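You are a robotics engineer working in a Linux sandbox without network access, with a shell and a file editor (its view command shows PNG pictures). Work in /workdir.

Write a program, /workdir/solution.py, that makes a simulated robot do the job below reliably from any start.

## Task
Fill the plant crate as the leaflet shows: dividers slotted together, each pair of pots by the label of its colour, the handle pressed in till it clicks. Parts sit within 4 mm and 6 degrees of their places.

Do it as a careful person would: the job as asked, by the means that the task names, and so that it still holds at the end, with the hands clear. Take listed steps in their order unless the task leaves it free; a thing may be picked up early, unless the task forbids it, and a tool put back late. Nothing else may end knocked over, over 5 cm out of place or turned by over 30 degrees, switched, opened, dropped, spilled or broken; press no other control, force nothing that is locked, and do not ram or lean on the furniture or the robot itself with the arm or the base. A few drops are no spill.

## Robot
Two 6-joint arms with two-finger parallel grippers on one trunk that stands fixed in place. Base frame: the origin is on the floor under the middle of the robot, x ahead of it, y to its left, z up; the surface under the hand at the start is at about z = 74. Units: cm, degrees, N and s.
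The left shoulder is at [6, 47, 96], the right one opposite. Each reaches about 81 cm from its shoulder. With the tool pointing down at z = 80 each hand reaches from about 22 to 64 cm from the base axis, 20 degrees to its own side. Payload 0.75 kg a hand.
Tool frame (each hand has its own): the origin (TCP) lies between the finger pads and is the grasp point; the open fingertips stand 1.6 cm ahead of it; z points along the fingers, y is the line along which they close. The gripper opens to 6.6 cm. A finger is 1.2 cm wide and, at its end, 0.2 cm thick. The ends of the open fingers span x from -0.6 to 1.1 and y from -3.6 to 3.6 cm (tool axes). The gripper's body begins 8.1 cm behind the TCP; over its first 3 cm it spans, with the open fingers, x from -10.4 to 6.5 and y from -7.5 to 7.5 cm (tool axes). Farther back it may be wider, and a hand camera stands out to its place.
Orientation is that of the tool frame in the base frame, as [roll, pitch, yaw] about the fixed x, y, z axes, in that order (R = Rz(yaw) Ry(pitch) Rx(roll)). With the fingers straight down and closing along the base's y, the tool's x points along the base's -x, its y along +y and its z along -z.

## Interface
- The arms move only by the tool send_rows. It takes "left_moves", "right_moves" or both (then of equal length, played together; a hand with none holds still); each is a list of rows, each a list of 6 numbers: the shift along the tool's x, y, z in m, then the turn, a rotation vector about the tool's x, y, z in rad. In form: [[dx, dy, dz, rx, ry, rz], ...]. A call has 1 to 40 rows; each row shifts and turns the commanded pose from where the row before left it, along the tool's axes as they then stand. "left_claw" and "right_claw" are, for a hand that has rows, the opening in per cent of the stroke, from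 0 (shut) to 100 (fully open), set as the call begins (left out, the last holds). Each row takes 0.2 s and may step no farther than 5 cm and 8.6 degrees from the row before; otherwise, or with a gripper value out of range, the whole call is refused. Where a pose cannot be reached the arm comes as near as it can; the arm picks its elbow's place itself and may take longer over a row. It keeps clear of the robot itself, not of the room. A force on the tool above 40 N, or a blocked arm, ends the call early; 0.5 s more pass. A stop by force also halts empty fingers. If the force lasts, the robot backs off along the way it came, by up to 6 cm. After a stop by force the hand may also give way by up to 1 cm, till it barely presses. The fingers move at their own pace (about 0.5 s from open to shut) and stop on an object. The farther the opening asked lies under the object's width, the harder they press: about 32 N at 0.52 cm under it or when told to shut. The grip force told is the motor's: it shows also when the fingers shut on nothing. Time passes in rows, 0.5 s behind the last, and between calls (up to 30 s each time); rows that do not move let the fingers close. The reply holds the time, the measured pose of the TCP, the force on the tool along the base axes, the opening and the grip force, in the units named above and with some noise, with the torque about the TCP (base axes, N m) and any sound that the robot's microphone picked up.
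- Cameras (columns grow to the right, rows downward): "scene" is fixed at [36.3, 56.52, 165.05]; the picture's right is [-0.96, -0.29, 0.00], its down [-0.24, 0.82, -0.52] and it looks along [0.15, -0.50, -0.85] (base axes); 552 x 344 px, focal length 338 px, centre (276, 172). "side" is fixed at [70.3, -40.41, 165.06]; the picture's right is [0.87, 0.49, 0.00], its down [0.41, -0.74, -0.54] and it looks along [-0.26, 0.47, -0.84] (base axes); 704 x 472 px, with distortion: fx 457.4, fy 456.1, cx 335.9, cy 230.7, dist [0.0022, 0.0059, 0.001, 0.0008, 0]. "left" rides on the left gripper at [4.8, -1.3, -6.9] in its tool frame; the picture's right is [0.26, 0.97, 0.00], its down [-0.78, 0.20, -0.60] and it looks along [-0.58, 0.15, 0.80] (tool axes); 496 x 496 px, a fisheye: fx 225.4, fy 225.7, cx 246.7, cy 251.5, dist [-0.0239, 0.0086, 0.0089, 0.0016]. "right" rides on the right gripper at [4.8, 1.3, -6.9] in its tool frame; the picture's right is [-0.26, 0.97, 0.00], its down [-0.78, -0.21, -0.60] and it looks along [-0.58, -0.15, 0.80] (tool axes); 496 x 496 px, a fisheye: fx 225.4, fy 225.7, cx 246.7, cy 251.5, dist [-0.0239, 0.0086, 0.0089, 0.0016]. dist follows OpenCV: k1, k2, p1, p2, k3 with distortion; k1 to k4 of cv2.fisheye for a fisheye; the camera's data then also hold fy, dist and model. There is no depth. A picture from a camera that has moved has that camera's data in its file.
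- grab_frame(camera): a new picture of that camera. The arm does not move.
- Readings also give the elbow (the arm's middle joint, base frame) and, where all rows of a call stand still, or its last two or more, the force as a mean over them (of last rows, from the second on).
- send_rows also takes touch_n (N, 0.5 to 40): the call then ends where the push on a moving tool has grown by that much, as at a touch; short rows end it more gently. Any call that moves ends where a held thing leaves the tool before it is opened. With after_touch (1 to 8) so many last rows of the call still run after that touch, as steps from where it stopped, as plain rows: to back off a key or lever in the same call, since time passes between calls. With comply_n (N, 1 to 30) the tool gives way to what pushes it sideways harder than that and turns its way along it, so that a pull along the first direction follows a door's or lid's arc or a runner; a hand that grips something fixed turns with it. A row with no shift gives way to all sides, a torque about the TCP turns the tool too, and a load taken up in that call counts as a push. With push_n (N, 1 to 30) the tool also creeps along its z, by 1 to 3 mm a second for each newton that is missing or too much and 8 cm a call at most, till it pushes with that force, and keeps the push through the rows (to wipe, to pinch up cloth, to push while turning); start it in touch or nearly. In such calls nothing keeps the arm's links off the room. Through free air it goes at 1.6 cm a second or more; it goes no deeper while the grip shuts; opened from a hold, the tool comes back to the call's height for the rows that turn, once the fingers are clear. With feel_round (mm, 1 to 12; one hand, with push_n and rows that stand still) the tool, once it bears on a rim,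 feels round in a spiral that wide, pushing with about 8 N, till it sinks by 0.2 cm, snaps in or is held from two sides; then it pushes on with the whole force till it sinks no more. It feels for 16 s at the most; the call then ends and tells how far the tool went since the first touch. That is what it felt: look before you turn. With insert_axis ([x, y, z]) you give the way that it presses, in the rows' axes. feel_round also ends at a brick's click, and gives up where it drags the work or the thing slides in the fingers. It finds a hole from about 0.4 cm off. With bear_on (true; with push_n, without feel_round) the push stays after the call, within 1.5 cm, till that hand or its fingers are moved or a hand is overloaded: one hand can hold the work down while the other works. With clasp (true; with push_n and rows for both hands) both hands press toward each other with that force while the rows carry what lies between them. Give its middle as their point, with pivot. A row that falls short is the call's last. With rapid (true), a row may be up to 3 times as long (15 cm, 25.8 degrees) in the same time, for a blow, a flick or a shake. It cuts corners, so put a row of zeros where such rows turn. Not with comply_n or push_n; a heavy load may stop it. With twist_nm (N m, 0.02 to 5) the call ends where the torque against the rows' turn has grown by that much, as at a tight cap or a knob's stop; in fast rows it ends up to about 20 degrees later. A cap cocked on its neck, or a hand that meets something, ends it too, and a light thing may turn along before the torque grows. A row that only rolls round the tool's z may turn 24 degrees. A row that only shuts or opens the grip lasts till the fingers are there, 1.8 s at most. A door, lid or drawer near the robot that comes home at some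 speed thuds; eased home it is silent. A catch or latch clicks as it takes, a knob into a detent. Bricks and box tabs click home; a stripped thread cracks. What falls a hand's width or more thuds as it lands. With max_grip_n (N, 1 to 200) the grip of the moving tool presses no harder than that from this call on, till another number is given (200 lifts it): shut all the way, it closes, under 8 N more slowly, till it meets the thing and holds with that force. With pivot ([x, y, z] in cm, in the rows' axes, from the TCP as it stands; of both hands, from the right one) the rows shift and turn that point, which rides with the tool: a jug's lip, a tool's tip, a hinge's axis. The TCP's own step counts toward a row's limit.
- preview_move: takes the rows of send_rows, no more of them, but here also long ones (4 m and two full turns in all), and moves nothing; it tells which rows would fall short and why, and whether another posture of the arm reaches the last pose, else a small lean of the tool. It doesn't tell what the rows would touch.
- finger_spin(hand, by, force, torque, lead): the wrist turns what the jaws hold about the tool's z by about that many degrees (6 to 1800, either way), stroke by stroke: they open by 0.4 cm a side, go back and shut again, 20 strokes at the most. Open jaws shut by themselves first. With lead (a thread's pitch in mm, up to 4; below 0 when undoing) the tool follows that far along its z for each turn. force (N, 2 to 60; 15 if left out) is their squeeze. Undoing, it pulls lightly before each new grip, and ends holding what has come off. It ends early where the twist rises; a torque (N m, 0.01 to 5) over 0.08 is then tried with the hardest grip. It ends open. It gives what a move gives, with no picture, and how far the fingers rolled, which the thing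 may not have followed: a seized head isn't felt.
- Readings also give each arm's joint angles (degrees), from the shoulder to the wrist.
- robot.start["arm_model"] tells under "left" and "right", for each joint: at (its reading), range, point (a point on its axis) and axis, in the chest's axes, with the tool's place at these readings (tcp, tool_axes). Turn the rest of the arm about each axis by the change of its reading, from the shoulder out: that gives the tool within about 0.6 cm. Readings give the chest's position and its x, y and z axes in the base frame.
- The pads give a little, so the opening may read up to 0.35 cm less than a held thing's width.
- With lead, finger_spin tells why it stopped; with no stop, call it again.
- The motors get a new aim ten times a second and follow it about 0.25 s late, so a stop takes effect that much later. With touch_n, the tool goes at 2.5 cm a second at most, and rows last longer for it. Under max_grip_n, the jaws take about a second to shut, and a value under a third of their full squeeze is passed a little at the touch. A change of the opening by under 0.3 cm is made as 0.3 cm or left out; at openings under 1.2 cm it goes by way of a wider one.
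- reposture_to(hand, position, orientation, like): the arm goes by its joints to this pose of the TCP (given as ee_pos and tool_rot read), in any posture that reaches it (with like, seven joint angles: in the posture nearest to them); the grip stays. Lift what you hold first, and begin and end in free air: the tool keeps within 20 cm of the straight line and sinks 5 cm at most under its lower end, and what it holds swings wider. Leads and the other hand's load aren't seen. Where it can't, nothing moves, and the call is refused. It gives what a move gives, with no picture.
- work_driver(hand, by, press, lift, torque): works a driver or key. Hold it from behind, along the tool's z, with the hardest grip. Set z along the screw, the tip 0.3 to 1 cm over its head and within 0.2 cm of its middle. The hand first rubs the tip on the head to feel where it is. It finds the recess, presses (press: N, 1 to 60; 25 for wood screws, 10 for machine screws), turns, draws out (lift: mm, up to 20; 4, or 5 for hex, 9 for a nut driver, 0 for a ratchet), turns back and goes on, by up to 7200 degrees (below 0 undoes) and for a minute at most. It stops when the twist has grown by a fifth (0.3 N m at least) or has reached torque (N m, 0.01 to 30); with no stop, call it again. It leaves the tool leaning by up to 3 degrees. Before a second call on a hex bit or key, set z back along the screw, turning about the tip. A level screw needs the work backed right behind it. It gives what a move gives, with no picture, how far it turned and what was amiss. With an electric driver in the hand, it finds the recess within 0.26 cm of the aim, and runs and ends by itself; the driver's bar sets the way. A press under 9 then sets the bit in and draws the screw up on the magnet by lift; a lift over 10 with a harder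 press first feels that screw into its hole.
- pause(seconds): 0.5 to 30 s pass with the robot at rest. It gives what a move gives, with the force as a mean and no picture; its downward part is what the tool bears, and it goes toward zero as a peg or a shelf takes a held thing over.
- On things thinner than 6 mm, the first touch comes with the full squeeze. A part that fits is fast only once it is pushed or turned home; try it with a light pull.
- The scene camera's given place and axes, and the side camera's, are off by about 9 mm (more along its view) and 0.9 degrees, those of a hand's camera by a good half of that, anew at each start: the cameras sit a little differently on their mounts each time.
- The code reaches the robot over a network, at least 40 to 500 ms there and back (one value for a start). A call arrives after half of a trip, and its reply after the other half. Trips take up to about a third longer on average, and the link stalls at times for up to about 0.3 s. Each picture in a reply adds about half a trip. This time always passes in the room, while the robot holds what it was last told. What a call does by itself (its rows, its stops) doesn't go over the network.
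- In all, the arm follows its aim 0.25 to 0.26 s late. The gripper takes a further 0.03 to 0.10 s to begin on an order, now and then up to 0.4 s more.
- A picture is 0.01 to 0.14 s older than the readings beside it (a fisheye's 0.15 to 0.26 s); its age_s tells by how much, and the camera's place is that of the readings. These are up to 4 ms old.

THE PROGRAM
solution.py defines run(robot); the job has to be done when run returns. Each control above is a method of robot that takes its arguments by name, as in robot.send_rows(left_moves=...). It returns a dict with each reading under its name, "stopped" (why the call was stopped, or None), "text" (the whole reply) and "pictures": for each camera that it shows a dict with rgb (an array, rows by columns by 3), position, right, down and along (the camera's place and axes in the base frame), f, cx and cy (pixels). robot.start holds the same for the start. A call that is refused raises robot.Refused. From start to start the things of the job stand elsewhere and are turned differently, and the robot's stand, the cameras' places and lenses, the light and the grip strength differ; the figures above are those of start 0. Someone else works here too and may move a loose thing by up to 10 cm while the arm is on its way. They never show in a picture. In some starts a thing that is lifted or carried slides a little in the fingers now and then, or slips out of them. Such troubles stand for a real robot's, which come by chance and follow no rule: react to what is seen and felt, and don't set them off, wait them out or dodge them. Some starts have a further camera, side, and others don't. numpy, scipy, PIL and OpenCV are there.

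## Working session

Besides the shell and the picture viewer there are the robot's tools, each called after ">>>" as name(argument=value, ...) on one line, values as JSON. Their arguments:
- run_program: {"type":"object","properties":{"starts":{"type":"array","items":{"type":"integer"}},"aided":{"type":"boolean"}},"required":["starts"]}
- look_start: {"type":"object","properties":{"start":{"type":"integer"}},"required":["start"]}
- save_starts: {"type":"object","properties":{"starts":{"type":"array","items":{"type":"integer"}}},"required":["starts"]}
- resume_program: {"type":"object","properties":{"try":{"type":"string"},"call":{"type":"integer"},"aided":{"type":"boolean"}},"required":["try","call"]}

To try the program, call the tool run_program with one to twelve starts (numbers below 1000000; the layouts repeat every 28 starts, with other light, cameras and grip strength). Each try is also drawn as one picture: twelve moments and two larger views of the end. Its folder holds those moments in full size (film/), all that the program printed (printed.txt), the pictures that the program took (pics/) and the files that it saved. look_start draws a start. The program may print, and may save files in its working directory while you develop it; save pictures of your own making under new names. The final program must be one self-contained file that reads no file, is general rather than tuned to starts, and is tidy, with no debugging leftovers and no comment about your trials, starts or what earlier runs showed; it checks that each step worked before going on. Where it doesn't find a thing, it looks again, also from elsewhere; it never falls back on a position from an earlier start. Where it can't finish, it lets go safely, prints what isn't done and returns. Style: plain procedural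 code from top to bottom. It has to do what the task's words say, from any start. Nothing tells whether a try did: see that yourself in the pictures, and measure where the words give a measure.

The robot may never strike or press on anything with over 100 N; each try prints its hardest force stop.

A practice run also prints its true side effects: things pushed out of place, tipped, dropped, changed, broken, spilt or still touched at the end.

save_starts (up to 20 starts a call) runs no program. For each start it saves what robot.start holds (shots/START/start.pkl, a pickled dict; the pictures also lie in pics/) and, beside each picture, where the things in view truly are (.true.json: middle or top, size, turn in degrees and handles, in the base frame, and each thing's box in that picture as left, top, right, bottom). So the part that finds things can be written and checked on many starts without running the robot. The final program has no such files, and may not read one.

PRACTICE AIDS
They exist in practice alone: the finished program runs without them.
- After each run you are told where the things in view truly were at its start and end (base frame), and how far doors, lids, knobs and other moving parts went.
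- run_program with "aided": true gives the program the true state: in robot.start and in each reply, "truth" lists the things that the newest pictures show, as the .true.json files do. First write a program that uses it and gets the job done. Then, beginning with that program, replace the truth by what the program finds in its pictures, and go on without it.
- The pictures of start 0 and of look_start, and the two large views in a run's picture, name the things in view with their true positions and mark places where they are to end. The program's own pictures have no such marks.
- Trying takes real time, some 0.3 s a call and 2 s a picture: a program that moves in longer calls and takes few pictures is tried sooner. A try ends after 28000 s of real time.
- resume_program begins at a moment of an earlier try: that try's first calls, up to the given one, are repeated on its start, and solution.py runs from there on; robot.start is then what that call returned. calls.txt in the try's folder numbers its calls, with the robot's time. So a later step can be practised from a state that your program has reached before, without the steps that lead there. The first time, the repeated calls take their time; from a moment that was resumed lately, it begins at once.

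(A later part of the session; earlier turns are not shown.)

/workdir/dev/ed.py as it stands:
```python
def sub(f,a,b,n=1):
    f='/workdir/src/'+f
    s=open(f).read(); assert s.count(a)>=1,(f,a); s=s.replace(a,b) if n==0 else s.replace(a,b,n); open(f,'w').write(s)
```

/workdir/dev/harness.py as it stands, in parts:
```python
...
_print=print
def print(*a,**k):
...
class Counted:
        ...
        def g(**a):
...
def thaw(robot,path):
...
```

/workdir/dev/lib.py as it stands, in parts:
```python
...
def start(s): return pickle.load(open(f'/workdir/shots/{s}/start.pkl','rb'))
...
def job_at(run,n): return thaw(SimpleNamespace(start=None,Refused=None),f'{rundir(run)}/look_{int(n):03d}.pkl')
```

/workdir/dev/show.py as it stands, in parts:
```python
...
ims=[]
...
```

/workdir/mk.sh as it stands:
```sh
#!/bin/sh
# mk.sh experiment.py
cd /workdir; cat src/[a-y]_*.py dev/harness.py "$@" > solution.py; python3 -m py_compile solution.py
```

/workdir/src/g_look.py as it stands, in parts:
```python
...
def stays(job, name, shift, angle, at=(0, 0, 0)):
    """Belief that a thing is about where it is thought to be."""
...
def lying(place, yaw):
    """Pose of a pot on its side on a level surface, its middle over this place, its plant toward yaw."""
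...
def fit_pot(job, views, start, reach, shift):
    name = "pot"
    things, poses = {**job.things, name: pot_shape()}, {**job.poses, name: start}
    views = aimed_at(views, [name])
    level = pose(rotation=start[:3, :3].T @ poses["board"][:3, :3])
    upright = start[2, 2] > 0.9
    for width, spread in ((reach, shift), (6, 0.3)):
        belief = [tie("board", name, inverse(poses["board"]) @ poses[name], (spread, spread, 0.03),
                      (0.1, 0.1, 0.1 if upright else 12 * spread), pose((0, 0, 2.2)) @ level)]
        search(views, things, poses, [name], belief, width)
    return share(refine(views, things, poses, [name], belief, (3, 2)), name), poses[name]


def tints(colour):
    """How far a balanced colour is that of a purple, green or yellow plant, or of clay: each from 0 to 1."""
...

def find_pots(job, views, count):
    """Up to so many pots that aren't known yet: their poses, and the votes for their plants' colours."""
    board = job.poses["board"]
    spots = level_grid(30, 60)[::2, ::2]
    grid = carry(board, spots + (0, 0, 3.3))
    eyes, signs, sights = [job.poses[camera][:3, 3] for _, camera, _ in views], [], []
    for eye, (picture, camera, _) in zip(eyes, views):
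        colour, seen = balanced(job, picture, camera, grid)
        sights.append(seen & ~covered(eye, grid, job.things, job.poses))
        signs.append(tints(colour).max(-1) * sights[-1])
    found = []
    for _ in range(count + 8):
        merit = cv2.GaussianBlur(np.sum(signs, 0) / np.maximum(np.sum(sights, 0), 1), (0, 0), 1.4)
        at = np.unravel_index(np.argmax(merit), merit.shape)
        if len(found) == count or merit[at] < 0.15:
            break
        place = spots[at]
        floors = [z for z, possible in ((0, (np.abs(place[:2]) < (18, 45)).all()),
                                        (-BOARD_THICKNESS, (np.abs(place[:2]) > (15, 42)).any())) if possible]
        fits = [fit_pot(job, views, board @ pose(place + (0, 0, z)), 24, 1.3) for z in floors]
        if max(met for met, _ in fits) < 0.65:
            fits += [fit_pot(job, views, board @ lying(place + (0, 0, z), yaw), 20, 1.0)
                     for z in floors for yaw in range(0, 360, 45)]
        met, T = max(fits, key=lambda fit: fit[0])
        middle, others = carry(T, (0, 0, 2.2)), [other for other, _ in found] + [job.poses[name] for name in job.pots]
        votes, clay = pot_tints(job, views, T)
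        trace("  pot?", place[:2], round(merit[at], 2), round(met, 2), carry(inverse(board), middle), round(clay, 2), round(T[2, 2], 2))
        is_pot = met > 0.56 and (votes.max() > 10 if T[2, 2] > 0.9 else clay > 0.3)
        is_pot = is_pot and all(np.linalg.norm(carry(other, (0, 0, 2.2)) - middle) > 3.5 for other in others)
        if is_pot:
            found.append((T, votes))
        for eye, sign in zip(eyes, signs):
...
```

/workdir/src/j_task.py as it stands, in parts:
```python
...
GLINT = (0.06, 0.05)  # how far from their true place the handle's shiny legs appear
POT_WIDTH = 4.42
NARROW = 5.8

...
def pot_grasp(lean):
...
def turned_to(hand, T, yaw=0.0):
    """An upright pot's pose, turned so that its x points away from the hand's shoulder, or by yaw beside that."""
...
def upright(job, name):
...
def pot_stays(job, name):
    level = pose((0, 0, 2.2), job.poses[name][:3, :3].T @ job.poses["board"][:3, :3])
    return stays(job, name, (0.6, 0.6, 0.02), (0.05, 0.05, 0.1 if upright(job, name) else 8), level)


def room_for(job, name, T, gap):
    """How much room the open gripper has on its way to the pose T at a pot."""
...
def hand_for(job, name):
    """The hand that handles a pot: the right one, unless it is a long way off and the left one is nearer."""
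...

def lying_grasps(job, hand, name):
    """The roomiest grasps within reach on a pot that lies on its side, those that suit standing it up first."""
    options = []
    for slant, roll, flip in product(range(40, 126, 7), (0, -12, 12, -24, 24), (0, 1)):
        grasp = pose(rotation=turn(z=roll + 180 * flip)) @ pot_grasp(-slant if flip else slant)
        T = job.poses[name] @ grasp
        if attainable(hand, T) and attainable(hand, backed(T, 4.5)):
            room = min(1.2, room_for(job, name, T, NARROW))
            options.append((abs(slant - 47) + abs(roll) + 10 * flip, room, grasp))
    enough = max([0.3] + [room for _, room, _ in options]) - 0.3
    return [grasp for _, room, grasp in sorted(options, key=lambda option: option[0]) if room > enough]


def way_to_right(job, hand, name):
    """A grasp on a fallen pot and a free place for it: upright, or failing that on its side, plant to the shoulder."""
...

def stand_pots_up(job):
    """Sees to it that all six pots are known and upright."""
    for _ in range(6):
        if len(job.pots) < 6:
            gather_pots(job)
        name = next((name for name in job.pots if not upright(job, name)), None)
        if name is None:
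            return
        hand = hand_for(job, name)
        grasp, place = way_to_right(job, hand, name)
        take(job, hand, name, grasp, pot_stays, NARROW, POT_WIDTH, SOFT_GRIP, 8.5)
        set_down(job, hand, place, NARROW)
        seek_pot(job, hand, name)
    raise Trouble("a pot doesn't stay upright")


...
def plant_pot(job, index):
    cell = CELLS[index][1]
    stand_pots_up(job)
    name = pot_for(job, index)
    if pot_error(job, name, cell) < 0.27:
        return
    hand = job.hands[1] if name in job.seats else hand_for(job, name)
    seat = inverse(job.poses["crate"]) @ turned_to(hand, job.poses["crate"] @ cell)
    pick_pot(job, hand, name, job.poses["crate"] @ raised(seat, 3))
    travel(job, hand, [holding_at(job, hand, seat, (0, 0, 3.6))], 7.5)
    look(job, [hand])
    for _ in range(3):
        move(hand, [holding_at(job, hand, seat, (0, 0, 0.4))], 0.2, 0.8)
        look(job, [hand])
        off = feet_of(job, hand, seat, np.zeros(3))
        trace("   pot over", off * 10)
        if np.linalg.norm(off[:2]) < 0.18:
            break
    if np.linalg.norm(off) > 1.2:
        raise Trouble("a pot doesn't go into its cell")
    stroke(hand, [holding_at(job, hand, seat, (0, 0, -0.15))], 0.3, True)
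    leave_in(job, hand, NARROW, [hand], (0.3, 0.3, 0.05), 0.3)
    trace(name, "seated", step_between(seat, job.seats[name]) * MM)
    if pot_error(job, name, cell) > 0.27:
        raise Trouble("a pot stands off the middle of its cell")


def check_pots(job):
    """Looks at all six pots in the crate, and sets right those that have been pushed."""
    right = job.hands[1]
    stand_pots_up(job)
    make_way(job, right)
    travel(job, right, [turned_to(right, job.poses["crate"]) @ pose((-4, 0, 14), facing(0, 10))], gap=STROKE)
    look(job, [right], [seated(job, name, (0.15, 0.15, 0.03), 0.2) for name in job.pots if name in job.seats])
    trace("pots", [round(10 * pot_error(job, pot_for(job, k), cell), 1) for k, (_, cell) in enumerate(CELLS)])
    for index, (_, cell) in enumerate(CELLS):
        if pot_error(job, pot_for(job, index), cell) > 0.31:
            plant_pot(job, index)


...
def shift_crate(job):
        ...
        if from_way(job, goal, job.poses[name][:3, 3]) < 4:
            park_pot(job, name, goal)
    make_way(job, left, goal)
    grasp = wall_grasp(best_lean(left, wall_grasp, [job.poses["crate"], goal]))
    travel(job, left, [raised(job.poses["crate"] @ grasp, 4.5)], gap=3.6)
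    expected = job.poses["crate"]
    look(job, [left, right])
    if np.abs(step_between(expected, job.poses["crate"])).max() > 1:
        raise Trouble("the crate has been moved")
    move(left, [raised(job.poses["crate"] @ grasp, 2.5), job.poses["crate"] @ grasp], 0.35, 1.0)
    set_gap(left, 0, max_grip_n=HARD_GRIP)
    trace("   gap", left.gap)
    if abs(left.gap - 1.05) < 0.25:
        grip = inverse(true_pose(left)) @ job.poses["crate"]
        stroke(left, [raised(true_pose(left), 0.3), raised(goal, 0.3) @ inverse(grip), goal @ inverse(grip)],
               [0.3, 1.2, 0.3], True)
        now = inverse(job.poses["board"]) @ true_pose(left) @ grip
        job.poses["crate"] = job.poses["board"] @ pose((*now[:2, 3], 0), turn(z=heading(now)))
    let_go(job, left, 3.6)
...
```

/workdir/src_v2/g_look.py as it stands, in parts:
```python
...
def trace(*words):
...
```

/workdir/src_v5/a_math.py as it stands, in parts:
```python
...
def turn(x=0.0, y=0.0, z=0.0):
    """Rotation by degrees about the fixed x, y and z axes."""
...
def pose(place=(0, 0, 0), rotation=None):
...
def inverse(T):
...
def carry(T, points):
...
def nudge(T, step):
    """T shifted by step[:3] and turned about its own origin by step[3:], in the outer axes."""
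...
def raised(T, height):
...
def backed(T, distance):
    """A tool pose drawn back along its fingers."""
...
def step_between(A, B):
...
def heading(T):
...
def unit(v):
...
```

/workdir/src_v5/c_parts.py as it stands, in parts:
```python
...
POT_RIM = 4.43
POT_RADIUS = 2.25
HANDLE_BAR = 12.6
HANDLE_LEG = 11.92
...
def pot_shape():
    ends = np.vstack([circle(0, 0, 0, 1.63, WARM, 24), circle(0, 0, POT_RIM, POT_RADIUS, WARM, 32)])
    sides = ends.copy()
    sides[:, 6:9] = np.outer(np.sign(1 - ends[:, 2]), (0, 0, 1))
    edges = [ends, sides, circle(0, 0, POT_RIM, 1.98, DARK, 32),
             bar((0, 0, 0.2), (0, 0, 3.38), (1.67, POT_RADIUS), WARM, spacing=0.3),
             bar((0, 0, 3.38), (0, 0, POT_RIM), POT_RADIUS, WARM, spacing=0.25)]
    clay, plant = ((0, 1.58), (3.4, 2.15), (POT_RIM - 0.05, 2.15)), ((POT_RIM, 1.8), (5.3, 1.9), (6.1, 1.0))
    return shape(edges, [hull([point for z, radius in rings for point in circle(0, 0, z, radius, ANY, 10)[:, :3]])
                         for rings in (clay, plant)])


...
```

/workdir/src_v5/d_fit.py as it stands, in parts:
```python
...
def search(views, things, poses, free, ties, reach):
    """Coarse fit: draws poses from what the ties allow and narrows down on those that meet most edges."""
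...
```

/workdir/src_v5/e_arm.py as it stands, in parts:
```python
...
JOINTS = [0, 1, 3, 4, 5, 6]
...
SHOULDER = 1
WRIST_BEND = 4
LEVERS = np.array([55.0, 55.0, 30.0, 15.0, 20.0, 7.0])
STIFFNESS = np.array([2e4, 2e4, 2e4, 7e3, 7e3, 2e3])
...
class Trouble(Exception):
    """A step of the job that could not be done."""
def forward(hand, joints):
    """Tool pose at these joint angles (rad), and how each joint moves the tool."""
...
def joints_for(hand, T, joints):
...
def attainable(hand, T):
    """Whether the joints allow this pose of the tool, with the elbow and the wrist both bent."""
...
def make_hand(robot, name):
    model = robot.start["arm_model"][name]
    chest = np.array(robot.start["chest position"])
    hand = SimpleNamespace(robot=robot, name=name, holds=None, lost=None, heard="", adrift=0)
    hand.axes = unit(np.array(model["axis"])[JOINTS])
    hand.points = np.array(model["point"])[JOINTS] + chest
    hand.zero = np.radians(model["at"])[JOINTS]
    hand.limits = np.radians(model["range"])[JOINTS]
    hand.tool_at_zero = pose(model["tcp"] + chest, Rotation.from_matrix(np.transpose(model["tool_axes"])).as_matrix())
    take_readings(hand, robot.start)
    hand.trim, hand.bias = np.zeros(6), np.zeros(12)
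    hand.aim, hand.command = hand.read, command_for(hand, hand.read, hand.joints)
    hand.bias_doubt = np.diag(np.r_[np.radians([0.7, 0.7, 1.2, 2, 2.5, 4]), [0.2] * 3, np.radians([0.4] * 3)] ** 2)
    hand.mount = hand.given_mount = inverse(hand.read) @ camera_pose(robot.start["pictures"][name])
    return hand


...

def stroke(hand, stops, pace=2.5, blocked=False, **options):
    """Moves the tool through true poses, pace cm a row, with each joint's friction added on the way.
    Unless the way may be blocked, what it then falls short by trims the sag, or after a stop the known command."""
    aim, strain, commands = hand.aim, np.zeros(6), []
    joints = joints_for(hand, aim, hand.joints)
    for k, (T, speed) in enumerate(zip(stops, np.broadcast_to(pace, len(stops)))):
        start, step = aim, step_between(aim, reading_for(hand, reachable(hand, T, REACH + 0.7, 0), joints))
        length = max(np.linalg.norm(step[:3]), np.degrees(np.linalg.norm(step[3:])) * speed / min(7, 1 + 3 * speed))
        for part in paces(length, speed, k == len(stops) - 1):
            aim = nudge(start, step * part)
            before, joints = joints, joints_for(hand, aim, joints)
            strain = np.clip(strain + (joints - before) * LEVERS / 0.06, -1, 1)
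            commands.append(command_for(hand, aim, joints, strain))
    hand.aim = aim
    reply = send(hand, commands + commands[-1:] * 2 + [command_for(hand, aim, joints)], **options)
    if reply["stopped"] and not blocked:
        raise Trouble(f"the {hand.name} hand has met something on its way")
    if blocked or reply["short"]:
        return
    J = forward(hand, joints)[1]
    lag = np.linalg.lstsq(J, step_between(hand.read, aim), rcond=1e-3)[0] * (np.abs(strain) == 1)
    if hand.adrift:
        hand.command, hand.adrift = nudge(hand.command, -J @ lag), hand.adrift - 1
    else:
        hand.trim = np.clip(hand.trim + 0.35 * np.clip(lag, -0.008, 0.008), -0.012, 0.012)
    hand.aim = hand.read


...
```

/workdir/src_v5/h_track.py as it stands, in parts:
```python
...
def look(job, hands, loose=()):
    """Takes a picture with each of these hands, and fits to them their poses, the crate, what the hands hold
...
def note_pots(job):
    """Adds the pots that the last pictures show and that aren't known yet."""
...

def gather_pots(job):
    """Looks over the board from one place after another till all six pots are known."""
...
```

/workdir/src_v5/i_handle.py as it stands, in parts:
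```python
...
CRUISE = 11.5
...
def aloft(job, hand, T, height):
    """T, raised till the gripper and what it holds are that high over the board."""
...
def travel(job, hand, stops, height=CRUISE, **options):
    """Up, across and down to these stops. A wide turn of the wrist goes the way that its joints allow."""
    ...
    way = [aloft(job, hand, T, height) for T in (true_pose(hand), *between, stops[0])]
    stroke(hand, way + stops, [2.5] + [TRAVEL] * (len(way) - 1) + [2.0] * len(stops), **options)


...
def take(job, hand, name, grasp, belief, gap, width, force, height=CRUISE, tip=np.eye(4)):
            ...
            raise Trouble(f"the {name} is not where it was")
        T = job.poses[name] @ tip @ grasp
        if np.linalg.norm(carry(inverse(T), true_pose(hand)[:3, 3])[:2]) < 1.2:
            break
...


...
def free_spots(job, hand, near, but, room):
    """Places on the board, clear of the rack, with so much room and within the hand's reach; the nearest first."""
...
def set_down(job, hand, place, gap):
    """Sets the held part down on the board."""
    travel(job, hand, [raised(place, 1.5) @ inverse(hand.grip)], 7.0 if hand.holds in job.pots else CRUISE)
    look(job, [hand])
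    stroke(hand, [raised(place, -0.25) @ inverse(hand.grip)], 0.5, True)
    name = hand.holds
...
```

View /workdir/dev/m1.png

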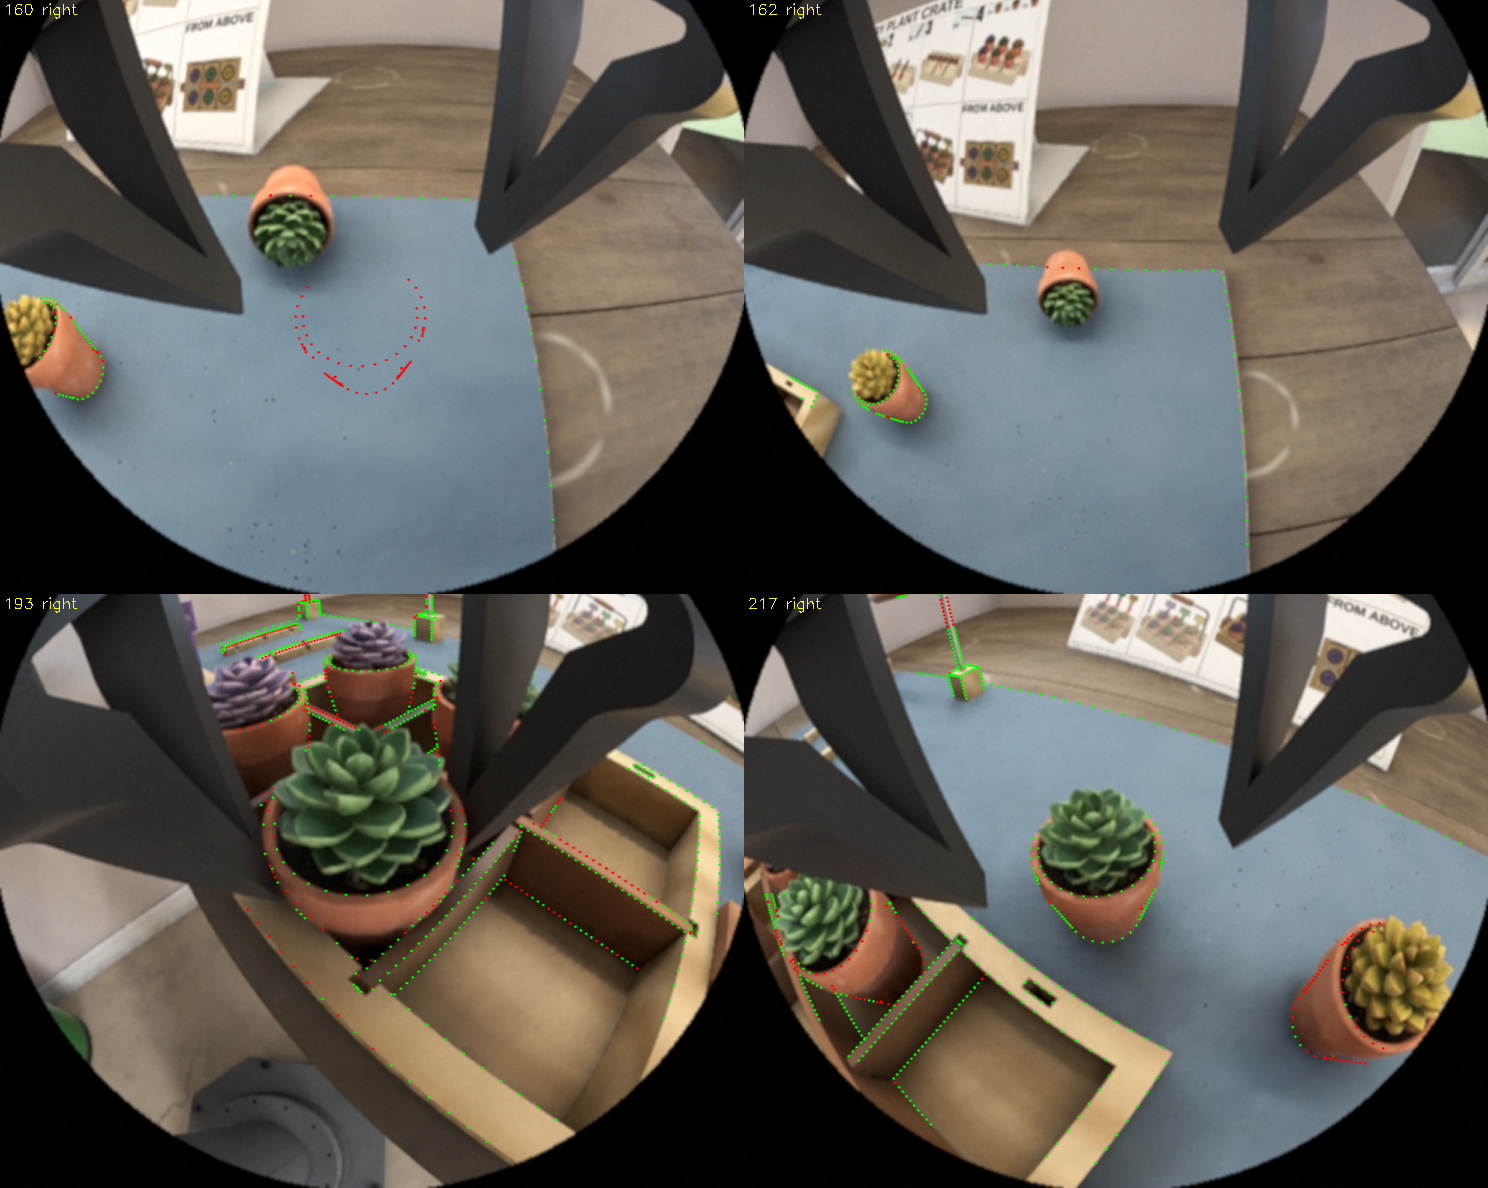

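View /workdir/runs/042_start0/film.png

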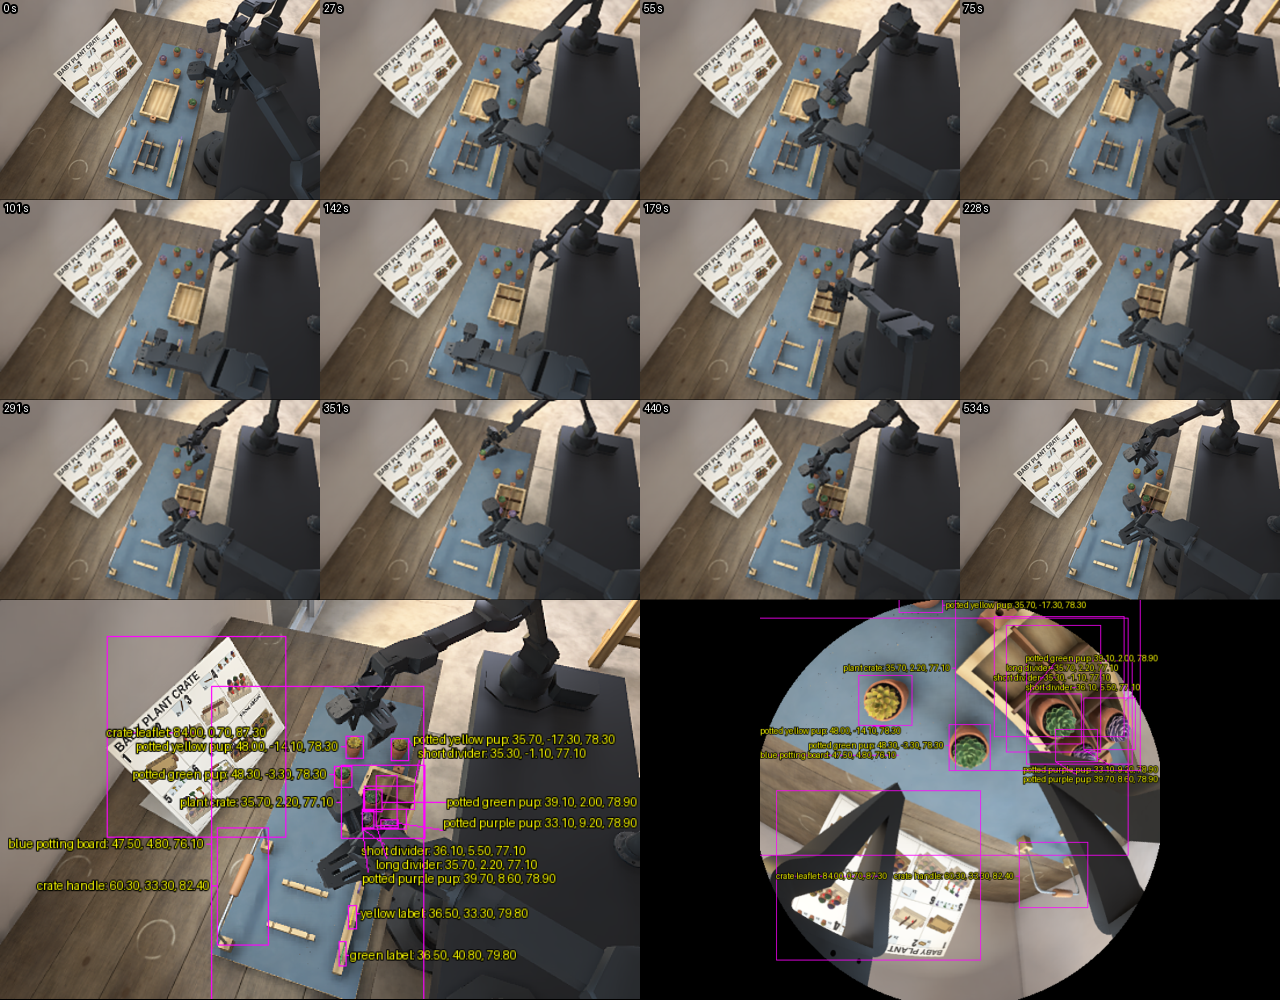

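```bash
cd /workdir; cat > dev/x17.py <<'E'

def run(robot):
    job=thaw(robot,'/workdir/runs/042_start0/look_162.pkl'); left,right=job.hands
    note_pots(job)
    name='pot 2'; hand=right
    grasp, place = way_to_right(job, hand, name)
    orig=robot.send_rows
    def spy(**a):
        r=orig(**a); _print(len(a['right_moves']),r['text'][:1500]); return r
    robot.send_rows=spy
    travel(job, hand, [backed(job.poses[name] @ grasp, 4.5)], 8.5, gap=NARROW)
    _print(step_between(hand.read,hand.command)*MM)
E
./mk.sh dev/x17.py; sed -n 160,166p runs/042_start0/calls.txt
```

```text
160 317.1 s grab_frame
161 319.8 s send_rows
162 320.2 s grab_frame
163 329.8 s send_rows
164 330.1 s grab_frame
165 333.1 s send_rows
166 335.0 s send_rows
```

>>> resume_program(try="042_start0", call=162, aided=true)

```text
start 0: the program ran to its end; ended at 330 s after 1 calls; force stops 0; side effects: none; picture: runs/043_start0/film.png
truly, at the start (base frame, cm): short divider middle [44.5, 33.3, 76.8], turned -90.0 degrees; short divider middle [48.5, 33.3, 76.8], turned -90.0 degrees; long divider middle [52.5, 33.3, 76.8], turned -90.0 degrees; potted purple pup middle [58.3, -21.3, 78.3], turned 169.0 degrees; potted purple pup middle [38.8, -33.4, 78.3], turned -112.0 degrees; purple label middle [36.5, 25.8, 79.8], turned -90.0 degrees; potted green pup middle [35.6, 2.8, 78.3], turned 161.0 degrees; potted green pup middle [52.1, -30.1, 78.3], turned -109.0 degrees; green label middle [36.5, 40.8, 79.8], turned -90.0 degrees; potted yellow pup middle [34.3, -11.2, 78.3], turned -84.0 degrees; potted yellow pup middle [48.0, -14.1, 78.3], turned 111.0 degrees; yellow label middle [36.5, 33.3, 79.8], turned -90.0 degrees; crate handle middle [60.3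, 33.3, 82.4], turned -90.0 degrees; blue potting board middle [47.5, 4.8, 76.1], turned -90.0 degrees; plant crate middle [52.0, 4.8, 77.1], turned -90.0 degrees
truly, at the end (base frame, cm): short divider middle [37.6, -0.1, 77.1], turned 1.0 degrees; short divider middle [37.6, 6.5, 77.1], turned 1.0 degrees; long divider middle [37.6, 3.2, 77.1], turned -89.0 degrees; potted purple pup middle [34.3, 9.7, 78.9], turned -153.0 degrees; potted purple pup middle [40.8, 9.9, 78.9], turned -76.0 degrees; purple label middle [36.5, 25.8, 79.8], turned -90.0 degrees; potted green pup middle [41.1, 3.3, 78.9], turned 156.0 degrees; potted green pup middle [59.0, -25.4, 77.4], turned -113.0 degrees; green label middle [36.5, 40.8, 79.8], turned -90.0 degrees; potted yellow pup middle [35.7, -17.3, 78.3], turned -91.0 degrees; potted yellow pup middle [48.0, -14.1, 78.3], turned 111.0 degrees; yellow label middle [36.5, 33.3, 79.8], turned -90.0 degrees; crate handle middle [60.3, 33.3, 82.4], turned -90.0 degrees; blue potting board middle [47.5, 4.8, 76.1], turned -90.0 degrees; plant crate middle [37.6, 3.1, 77.1], turned -89.0 degrees; crate leaflet middle [84.0, 0.7, 87.3], turned -102.0 degrees
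37 time: 329.6
left_ee_pos: [39.5, 28.74, 96.26]
left_tool_rot: [179.7, 19.4, 133.6]
left_contact_force: [-0.5, -0.5, -0.2]
left_ft_torque: [0.0, 0.0, -0.01]
left_finger_gap: 6.55
left_gripper_force: 0.1
left_joint angles: [25.1, -3.6, 0.0, 115.6, 8.7, 50.2, -25.8]
left_elbow: [9.7, 45.29, 126.31]
right_ee_pos: [56.54, -27.31, 81.69]
right_tool_rot: [-165.9, -22.4, 7.6]
right_contact_force: [4.9, 1.4, -1.8]
right_ft_torque: [-0.04, 0.02, 0.0]
right_finger_gap: 5.73
right_gripper_force: 0.0
right_joint angles: [17.6, 34.4, 0.0, 92.0, 20.1, 30.7, 171.9]
right_elbow: [26.8, -40.41, 117.39]
right joints allow a turn about the tool's z of: [0.0, -340.0]
chest position: [0.0, 0.01, 96.0]
chest axes: [[1.0, 0.0, 0.0], [0.0, 1.0, 0.0], [0.0, 0.0, 1.0]]
[ 5.79  2.26 16.76  1.2  -1.17 -2.54]
```

```bash
cd /workdir/dev; cat > t_pots.py <<'E'
import re,sys,glob,numpy as np
np.set_printoptions(precision=2,suppress=True,linewidth=200)
num=lambda s: np.array([float(v) for v in s.split()])
A=[];B=[];S=[]
for d in sorted(glob.glob(f'/workdir/runs/{sys.argv[1]}_*')):
    L=open(d+'/log.txt').read().split('\n'); last=None; seen={}; over=None
    for i,l in enumerate(L):
        m=re.search(r'pot over \[(.*)\]',l)
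        if m: over=num(m.group(1))
        m=re.search(r'pot . seated \[(.*)\]',l)
        if m: S.append(np.r_[over[:2],num(m.group(1))[:2]])
        if 'TRUTH' in l:
            rows=[[num(x) for x in re.findall(r'\[([^\]]*)\]',p)] for p in l.split('|')]
            if L[i-1].startswith('STEP 12'):
                B+= [np.r_[r[1],r[2]] for r in rows]; print(d[-8:],' '.join(f'{r[2].round(1)}' for r in rows), 'max',round(max(np.linalg.norm(r[2]) for r in rows),1))
            elif not any(x.startswith('STEP 12') for x in L[:i]):
                for r in rows:
                    k=tuple(r[0])
                    if k not in seen or (seen[k]!=r[1]).any(): seen[k]=r[1]; A.append(np.r_[r[1],r[2]])
for n,X in (('after release',A),('at check',B)):
    X=np.array(X); print(n,len(X),'est',X[:,:2].mean(0),X[:,:2].std(0),'true',X[:,2:].mean(0),X[:,2:].std(0),'est-true',(X[:,:2]-X[:,2:]).mean(0),(X[:,:2]-X[:,2:]).std(0))
S=np.array(S); S=S[np.abs(S).max(1)<8]; print('seat axes: over',S[:,:2].mean(0),S[:,:2].std(0),'seated',S[:,2:].mean(0),S[:,2:].std(0),'diff',(S[:,2:]-S[:,:2]).std(0))
E
python3 t_pots.py 042
```

```text
2_start1 [-1.  1.] [-1.  1.] [-2.  0.] [-0. -0.] [2. 2.] [1. 1.] max 2.8
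_start14 [-0.6  2.3] [1.6 2.3] [1.6 1.7] [1.  0.7] [0.  1.3] [0.4 0.7] max 2.8
_start26 [0.  1.5] [0.1 0.4] [3.2 0.4] [0.9 1.3] [0.  0.3] [2.  0.6] max 3.2
2_start3 [ 1.4 -0.4] [ 1.5 -0.9] [1.2 1.6] [1.7 0.8] [1.4 0.3] [1.2 0. ] max 1.9
2_start5 [0.8 1.2] [1.2 1.2] [1.5 0.5] [1.1 0.4] [2.5 1.8] [1.  0.7] max 3.0
2_start6 [ 0.2 -1. ] [-0.9 -0.7] [-2. -1.] [0.9 0.7] [1.8 0.9] [0.9 0.1] max 2.2
2_start7 [-0.  -0.1] [0.  0.1] [1.7 0.1] [-0.7  2.9] [1.7 0.8] [-0.7  0.1] max 2.9
2_start8 [1.8 1.2] [1.  1.5] [1.  1.1] [1.3 0.5] [ 1.  -0.7] [2.2 1.6] max 2.7
after release 62 est [0.68 0.92] [0.96 1.07] true [0.89 1.01] [1.13 1.21] est-true [-0.21 -0.09] [0.61 0.57]
at check 48 est [0.62 0.59] [0.97 0.71] true [0.78 0.71] [1.1  0.87] est-true [-0.16 -0.11] [0.63 0.53]
seat axes: over [-0.01  0.05] [0.72 0.62] seated [0.68 0.92] [0.96 1.07] diff [1.26 1.16]
```

```bash
cd /workdir/dev; python3 - <<'E'
from ed import sub
# roll joints keep clear of their stops
sub('e_arm.py','''    hand.limits = np.radians(model["range"])[JOINTS]
''','''    hand.limits = np.radians(np.array(model["range"])[JOINTS] + np.outer(SPARE_RANGE, (1, -1)))
''')
sub('e_arm.py','''LEVERS = ''','''SPARE_RANGE = (0, 0, 0, 9, 0, 9)
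LEVERS = ''')
sub('e_arm.py','''def stroke(hand, stops, pace=2.5, blocked=False, **options):
    """Moves the tool through true poses, pace cm a row, with each joint's friction added on the way.
    Unless the way may be blocked, what it then falls short by trims the sag, or after a stop the known command."""
''','''def stroke(hand, stops, pace=2.5, blocked=False, free=False, **options):
    """Moves the tool through true poses, pace cm a row, with each joint's friction added on the way.
    Unless the way may be blocked, what it then falls short by trims the sag; after a stop, or where it is
    too much for sag in free air, it tells that the robot's command isn't the one kept here."""
''')
sub('e_arm.py','''    J = forward(hand, joints)[1]
    lag = np.linalg.lstsq(J, step_between(hand.read, aim), rcond=1e-3)[0] * (np.abs(strain) == 1)
    if hand.adrift:
''','''    J, short = forward(hand, joints)[1], step_between(hand.read, aim)
    lag = np.linalg.lstsq(J, short, rcond=1e-3)[0] * (np.abs(strain) == 1)
    if free:
        trace("   free", hand.name[0], short * MM)
    if free and (np.linalg.norm(short[:3]) > 1.3 or np.linalg.norm(short[3:]) > 0.03):
        trace("   ADRIFT", hand.name, short * MM)
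        hand.command = nudge(hand.command, -short)
    elif hand.adrift:
''')
sub('i_handle.py','''[2.0] * len(stops), **options)''','''[2.0] * len(stops), free=True, **options)''')
# inverted pots, searching near a place
sub('g_look.py','''def find_pots(job, views, count):
    """Up to so many pots that aren't known yet: their poses, and the votes for their plants' colours."""
''','''def find_pots(job, views, count, near=(0, 0, 0), within=np.inf):
    """Up to so many pots that aren't known yet: their poses, and the votes for their plants' colours."""
''')
sub('g_look.py','''        signs.append(tints(colour).max(-1) * sights[-1])
''','''        signs.append(tints(colour).max(-1) * sights[-1] * (np.linalg.norm((grid - near)[..., :2], axis=-1) < within))
''')
sub('g_look.py','''            fits += [fit_pot(job, views, board @ lying(place + (0, 0, z), yaw), 20, 1.0)
                     for z in floors for yaw in range(0, 360, 45)]
''','''            fallen = [lying((0, 0, 0), yaw) for yaw in range(0, 360, 45)] + [pose((0, 0, POT_HEIGHT), turn(x=180))]
            fits += [fit_pot(job, views, board @ pose(place + (0, 0, z)) @ T, 20, 1.0) for z in floors for T in fallen]
''')
sub('g_look.py',"upright = start[2, 2] > 0.9","on_end = abs(start[2, 2]) > 0.9")
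sub('g_look.py',"0.1 if upright else 12","0.1 if on_end else 12")
sub('c_parts.py',"POT_RADIUS = 2.25\n","POT_HEIGHT = 6.1\nPOT_RADIUS = 2.25\n")
sub('c_parts.py',"(6.1, 1.0))","(POT_HEIGHT, 1.0))")
sub('j_task.py','''    return stays(job, name, (0.6, 0.6, 0.02), (0.05, 0.05, 0.1 if upright(job, name) else 8), level)''',
'''    return stays(job, name, (0.6, 0.6, 0.02), (0.05, 0.05, 0.1 if abs(job.poses[name][2, 2]) > 0.9 else 8), level)''')
sub('j_task.py',"product(range(40, 126, 7),","product(range(40, 160, 7),")
sub('h_track.py','''def gather_pots(job):''','''def notice_moves(job, near, within):
    """A pot that the last pictures show near this place, where none is known, is one that has been moved there."""
    loose = [name for name in job.pots if name not in job.seats and all(hand.holds != name for hand in job.hands)]
    for T, votes in find_pots(job, job.views, min(1, len(loose)), near, within):
        name = min(loose, key=lambda name: np.linalg.norm((T - job.poses[name])[:3, 3]) - 30 * unit(votes) @ unit(job.pots[name]))
        job.poses[name] = T
        raise Trouble("a pot has been moved")


def gather_pots(job):''')
sub('i_handle.py','''    """Sets the held part down on the board."""
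    travel(job, hand, [raised(place, 1.5) @ inverse(hand.grip)], 7.0 if hand.holds in job.pots else CRUISE)
    look(job, [hand])
''','''    """Sets the held pot down on the board, after a look from over and beyond the place that it is still free."""
    T = place @ inverse(hand.grip)
    beyond = pose((*5 * unit((T - T @ hand.mount)[:2, 3]), 0)) @ T
    travel(job, hand, [aloft(job, hand, beyond, 7.2)], 7.2)
    look(job, [hand])
    notice_moves(job, place[:3, 3], 8)
    travel(job, hand, [raised(place, 1.5) @ inverse(hand.grip)], 7.0)
    look(job, [hand])
''')
sub('i_handle.py','''        T = job.poses[name] @ tip @ grasp
        if np.linalg''','''        notice_moves(job, job.poses[name][:3, 3], 8)
        T = job.poses[name] @ tip @ grasp
        if np.linalg''')
sub('j_task.py','''        raise Trouble("the crate has been moved")
''','''        raise Trouble("the crate has been moved")
    notice_moves(job, (goal + expected)[:3, 3] / 2, 22)
''')
sub('j_task.py',"(0, 0, -0.15))], 0.3, True)","(-CREEP, 0, -0.15))], 0.3, True)")
sub('j_task.py',"POT_WIDTH = 4.42\n","CREEP = 0.12  # how far the soft arm carries a pot outward as it sets it down\nPOT_WIDTH = 4.42\n")
sub('j_task.py',"cell) < 0.27","cell) < 0.26")
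sub('j_task.py',"cell) > 0.27","cell) > 0.26")
sub('j_task.py',"cell) > 0.31","cell) > 0.3")
E
grep -n "def put_aside" -A8 ../src/k_run.py
cat > t_inv.py <<'E'
from lib import *
for n in (154,156,160,166,172):
    job=job_at('042_2',n); r=find_pots(job,job.views,1); print(n,len(r))
job=job_at('042_2',156); note_pots(job); L,R=job.hands
name=[n for n in job.pots if not upright(job,n)][0]
for place in (None,(2,-47,-1.2),(13,-33,0),(-14,-36,0),(10,0,0),(10,-18,0)):
    if place: job.poses[name]=job.poses['board']@pose(np.array(place)+(0,0,6.1),turn(x=180))
    t=time.time()
    try:
        h=hand_for(job,name); g,P=way_to_right(job,h,name); T=job.poses[name]@g
        print(h.name,'slant',np.degrees(np.arccos(-g[2,2])).round(),'room',round(room_for(job,name,T,NARROW),1),np.degrees(joints_for(h,T,h.zero)).round(),'->',carry(inverse(job.poses['board']),P[:3,3]).round(),'UP' if P[2,2]>.9 else 'lie',np.degrees(joints_for(h,P@g,h.zero)).round(),round(time.time()-t,1))
    except Trouble as e: print(e)
for n in (15,18):
    job=job_at('042_2',n)
    try: notice_moves(job,job.poses['board'][:3,3]+(-8,-31,0),8); print('none')
    except Trouble as e: print(e,{k:carry(inverse(job.poses['board']),job.poses[k][:3,3]).round(1) for k in job.pots})
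E
python3 t_inv.py
```

```text
11:def put_aside(job, hand):
12-    """Sets the held pot down on the nearest free spot."""
13-    name = hand.holds
14-    set_down(job, hand, standing_place(job, hand, name, true_pose(hand)[:3, 3]), STROKE)
15-    hand.lost = name
16-
17-
18-def seek_part(job, hand, name):
19-    """Looks for a divider, a label or the handle from farther off, and from several sides."""
  pot? [ -7. -22.] 0.6 0.74 [ -6.4 -21.6   3.9] 0.6 -1.0
154 1
  pot? [ -7. -22.] 0.44 0.79 [ -6.4  -21.54   3.91] 0.46 -1.0
156 1
  pot? [ -8. -22.] 0.27 0.7 [ -6.38 -21.56   3.86] 0.11 -1.0
  pot? [27. -3.] 0.16 0.53 [30.84 -2.23  2.71] 0.0 -1.0
  pot? [26. -7.] 0.15 0.66 [30.97 -4.92  0.84] 0.0 0.18
160 0
  pot? [ -7. -22.] 0.49 0.82 [ -6.47 -21.86   3.91] 0.5 -1.0
166 1
  pot? [ -7. -22.] 0.52 0.81 [ -6.45 -21.55   3.89] 0.33 -1.0
172 1
  pot? [ -7. -22.] 0.44 0.79 [ -6.4  -21.54   3.91] 0.46 -1.0
pot 1 [ -6.4  -21.54   6.11] -1.0 [0. 0. 0.]
right slant 124.0 room 1.0 [  59.   37.  119. -101.   47.  151.] -> [ -2. -21.   2.] lie [ 30.  65.  48.  28. 103.  38.] 1.3
a pot lies where the hand can't stand it up
a pot lies where the hand can't stand it up
a pot lies where the hand can't stand it up
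a pot lies where the hand can't stand it up
a pot lies where the hand can't stand it up
none
none
```

```bash
cd /workdir/dev; python3 show.py 042_2 13 15 18 21 -s 1.3 -c 2
```

```text
(no output)
```

View /workdir/dev/m1.png

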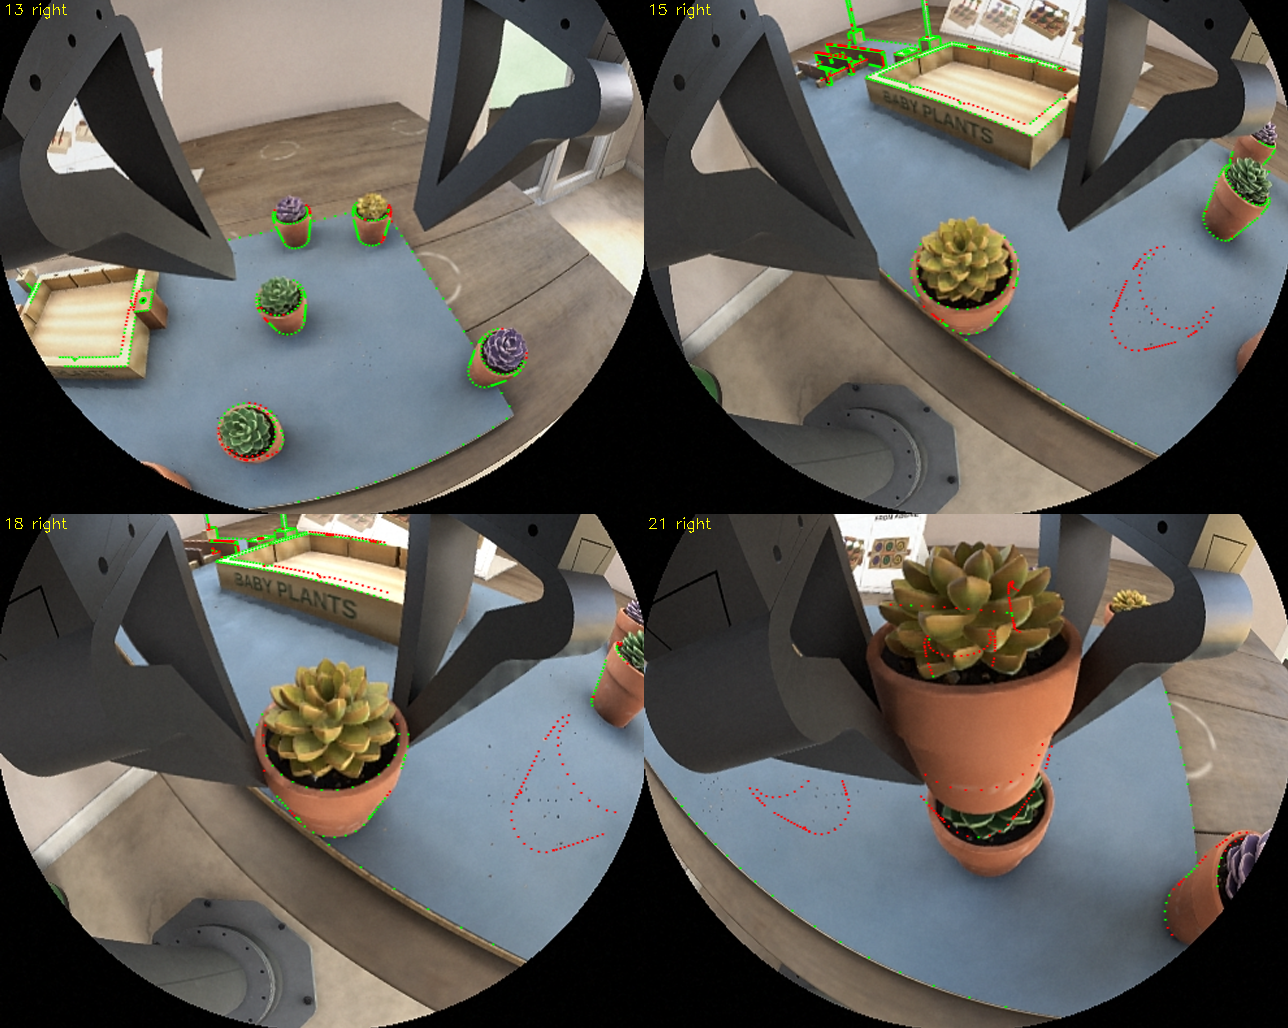

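```bash
cd /workdir/dev; python3 - <<'E'
from ed import sub
s=open('/workdir/src/j_task.py').read()
a=s.index("def lying_grasps(");b=s.index("def stand_pots_up(")
s=s[:a]+'''def righting_grasps(job, hand, name):
    """The roomiest grasps within reach on a fallen pot, those that suit standing it up first."""
    options, rolls = [], (0, -12, 12, -24, 24) if on_side(job.poses[name]) else range(-180, 180, 30)
    for slant, roll, flip in product(range(40, 146, 7), rolls, (0, 1)):
        grasp = pose(rotation=turn(z=roll + 180 * flip)) @ pot_grasp(-slant if flip else slant)
        T = job.poses[name] @ grasp
        if T[2, 2] < -0.3 and attainable(hand, T) and attainable(hand, backed(T, 4.5)):
            room = min(1.2, room_for(job, name, T, NARROW))
            options.append((abs(slant - 47) + abs(roll) * on_side(job.poses[name]) + 10 * flip, room, grasp))
    enough = max([0.3] + [room for _, room, _ in options]) - 0.3
    return [grasp for _, room, grasp in sorted(options, key=lambda option: option[0]) if room > enough]


def way_to_right(job, hand, name):
    """A grasp on a fallen pot and a free place for it: upright, or failing that on its side with the plant
    toward the shoulder, or at least on its side."""
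    grasps, shoulder = righting_grasps(job, hand, name), hand.points[SHOULDER]
    spots = free_spots(job, hand, shoulder + 66 * unit(job.poses[name][:3, 3] - shoulder), [name], 5)
    stances = [pose(rotation=turn(z=yaw)) for yaw in (0, -30, 30, -60, 60, -90, 90, -120, 120)]
    for stances in (stances, [lying(180 + yaw) for yaw in (0, -25, 25, -50, 50)], [lying(yaw) for yaw in (90, -90, 0)]):
        for grasp, spot, stance in product(grasps[:12], spots[::1 + len(spots) // 6], stances):
            spun = pose(rotation=turn(z=180 - heading(pose(rotation=np.roll(grasp[:3, :3], 1, axis=1)))))
            place = turned_to(hand, pose(spot, job.poses["board"][:3, :3])) @ stance
            place = place if on_side(job.poses[name]) else place @ spun
            T = place @ grasp
            if attainable(hand, T) and attainable(hand, raised(T, 7)) and room_for(job, name, T, NARROW) > 1.2:
                return grasp, place
    hand.lost = name
    raise Trouble("a pot lies where the hand can't stand it up")


'''+s[b:]
open('/workdir/src/j_task.py','w').write(s)
E
python3 - <<'E'
import sys; sys.path.insert(0,'/workdir/dev')
from lib import *
print(pot_grasp(47)); print(lying((0,0,0),0))
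E
```

```text
[[-0.68  0.    0.73 -0.45]
 [ 0.    1.    0.    0.  ]
 [-0.73  0.   -0.68  4.59]
 [ 0.    0.    0.    1.  ]]
[[ 0.18  0.    0.98 -2.16]
 [ 0.    1.    0.    0.  ]
 [-0.98  0.    0.18  1.63]
 [ 0.    0.    0.    1.  ]]
```

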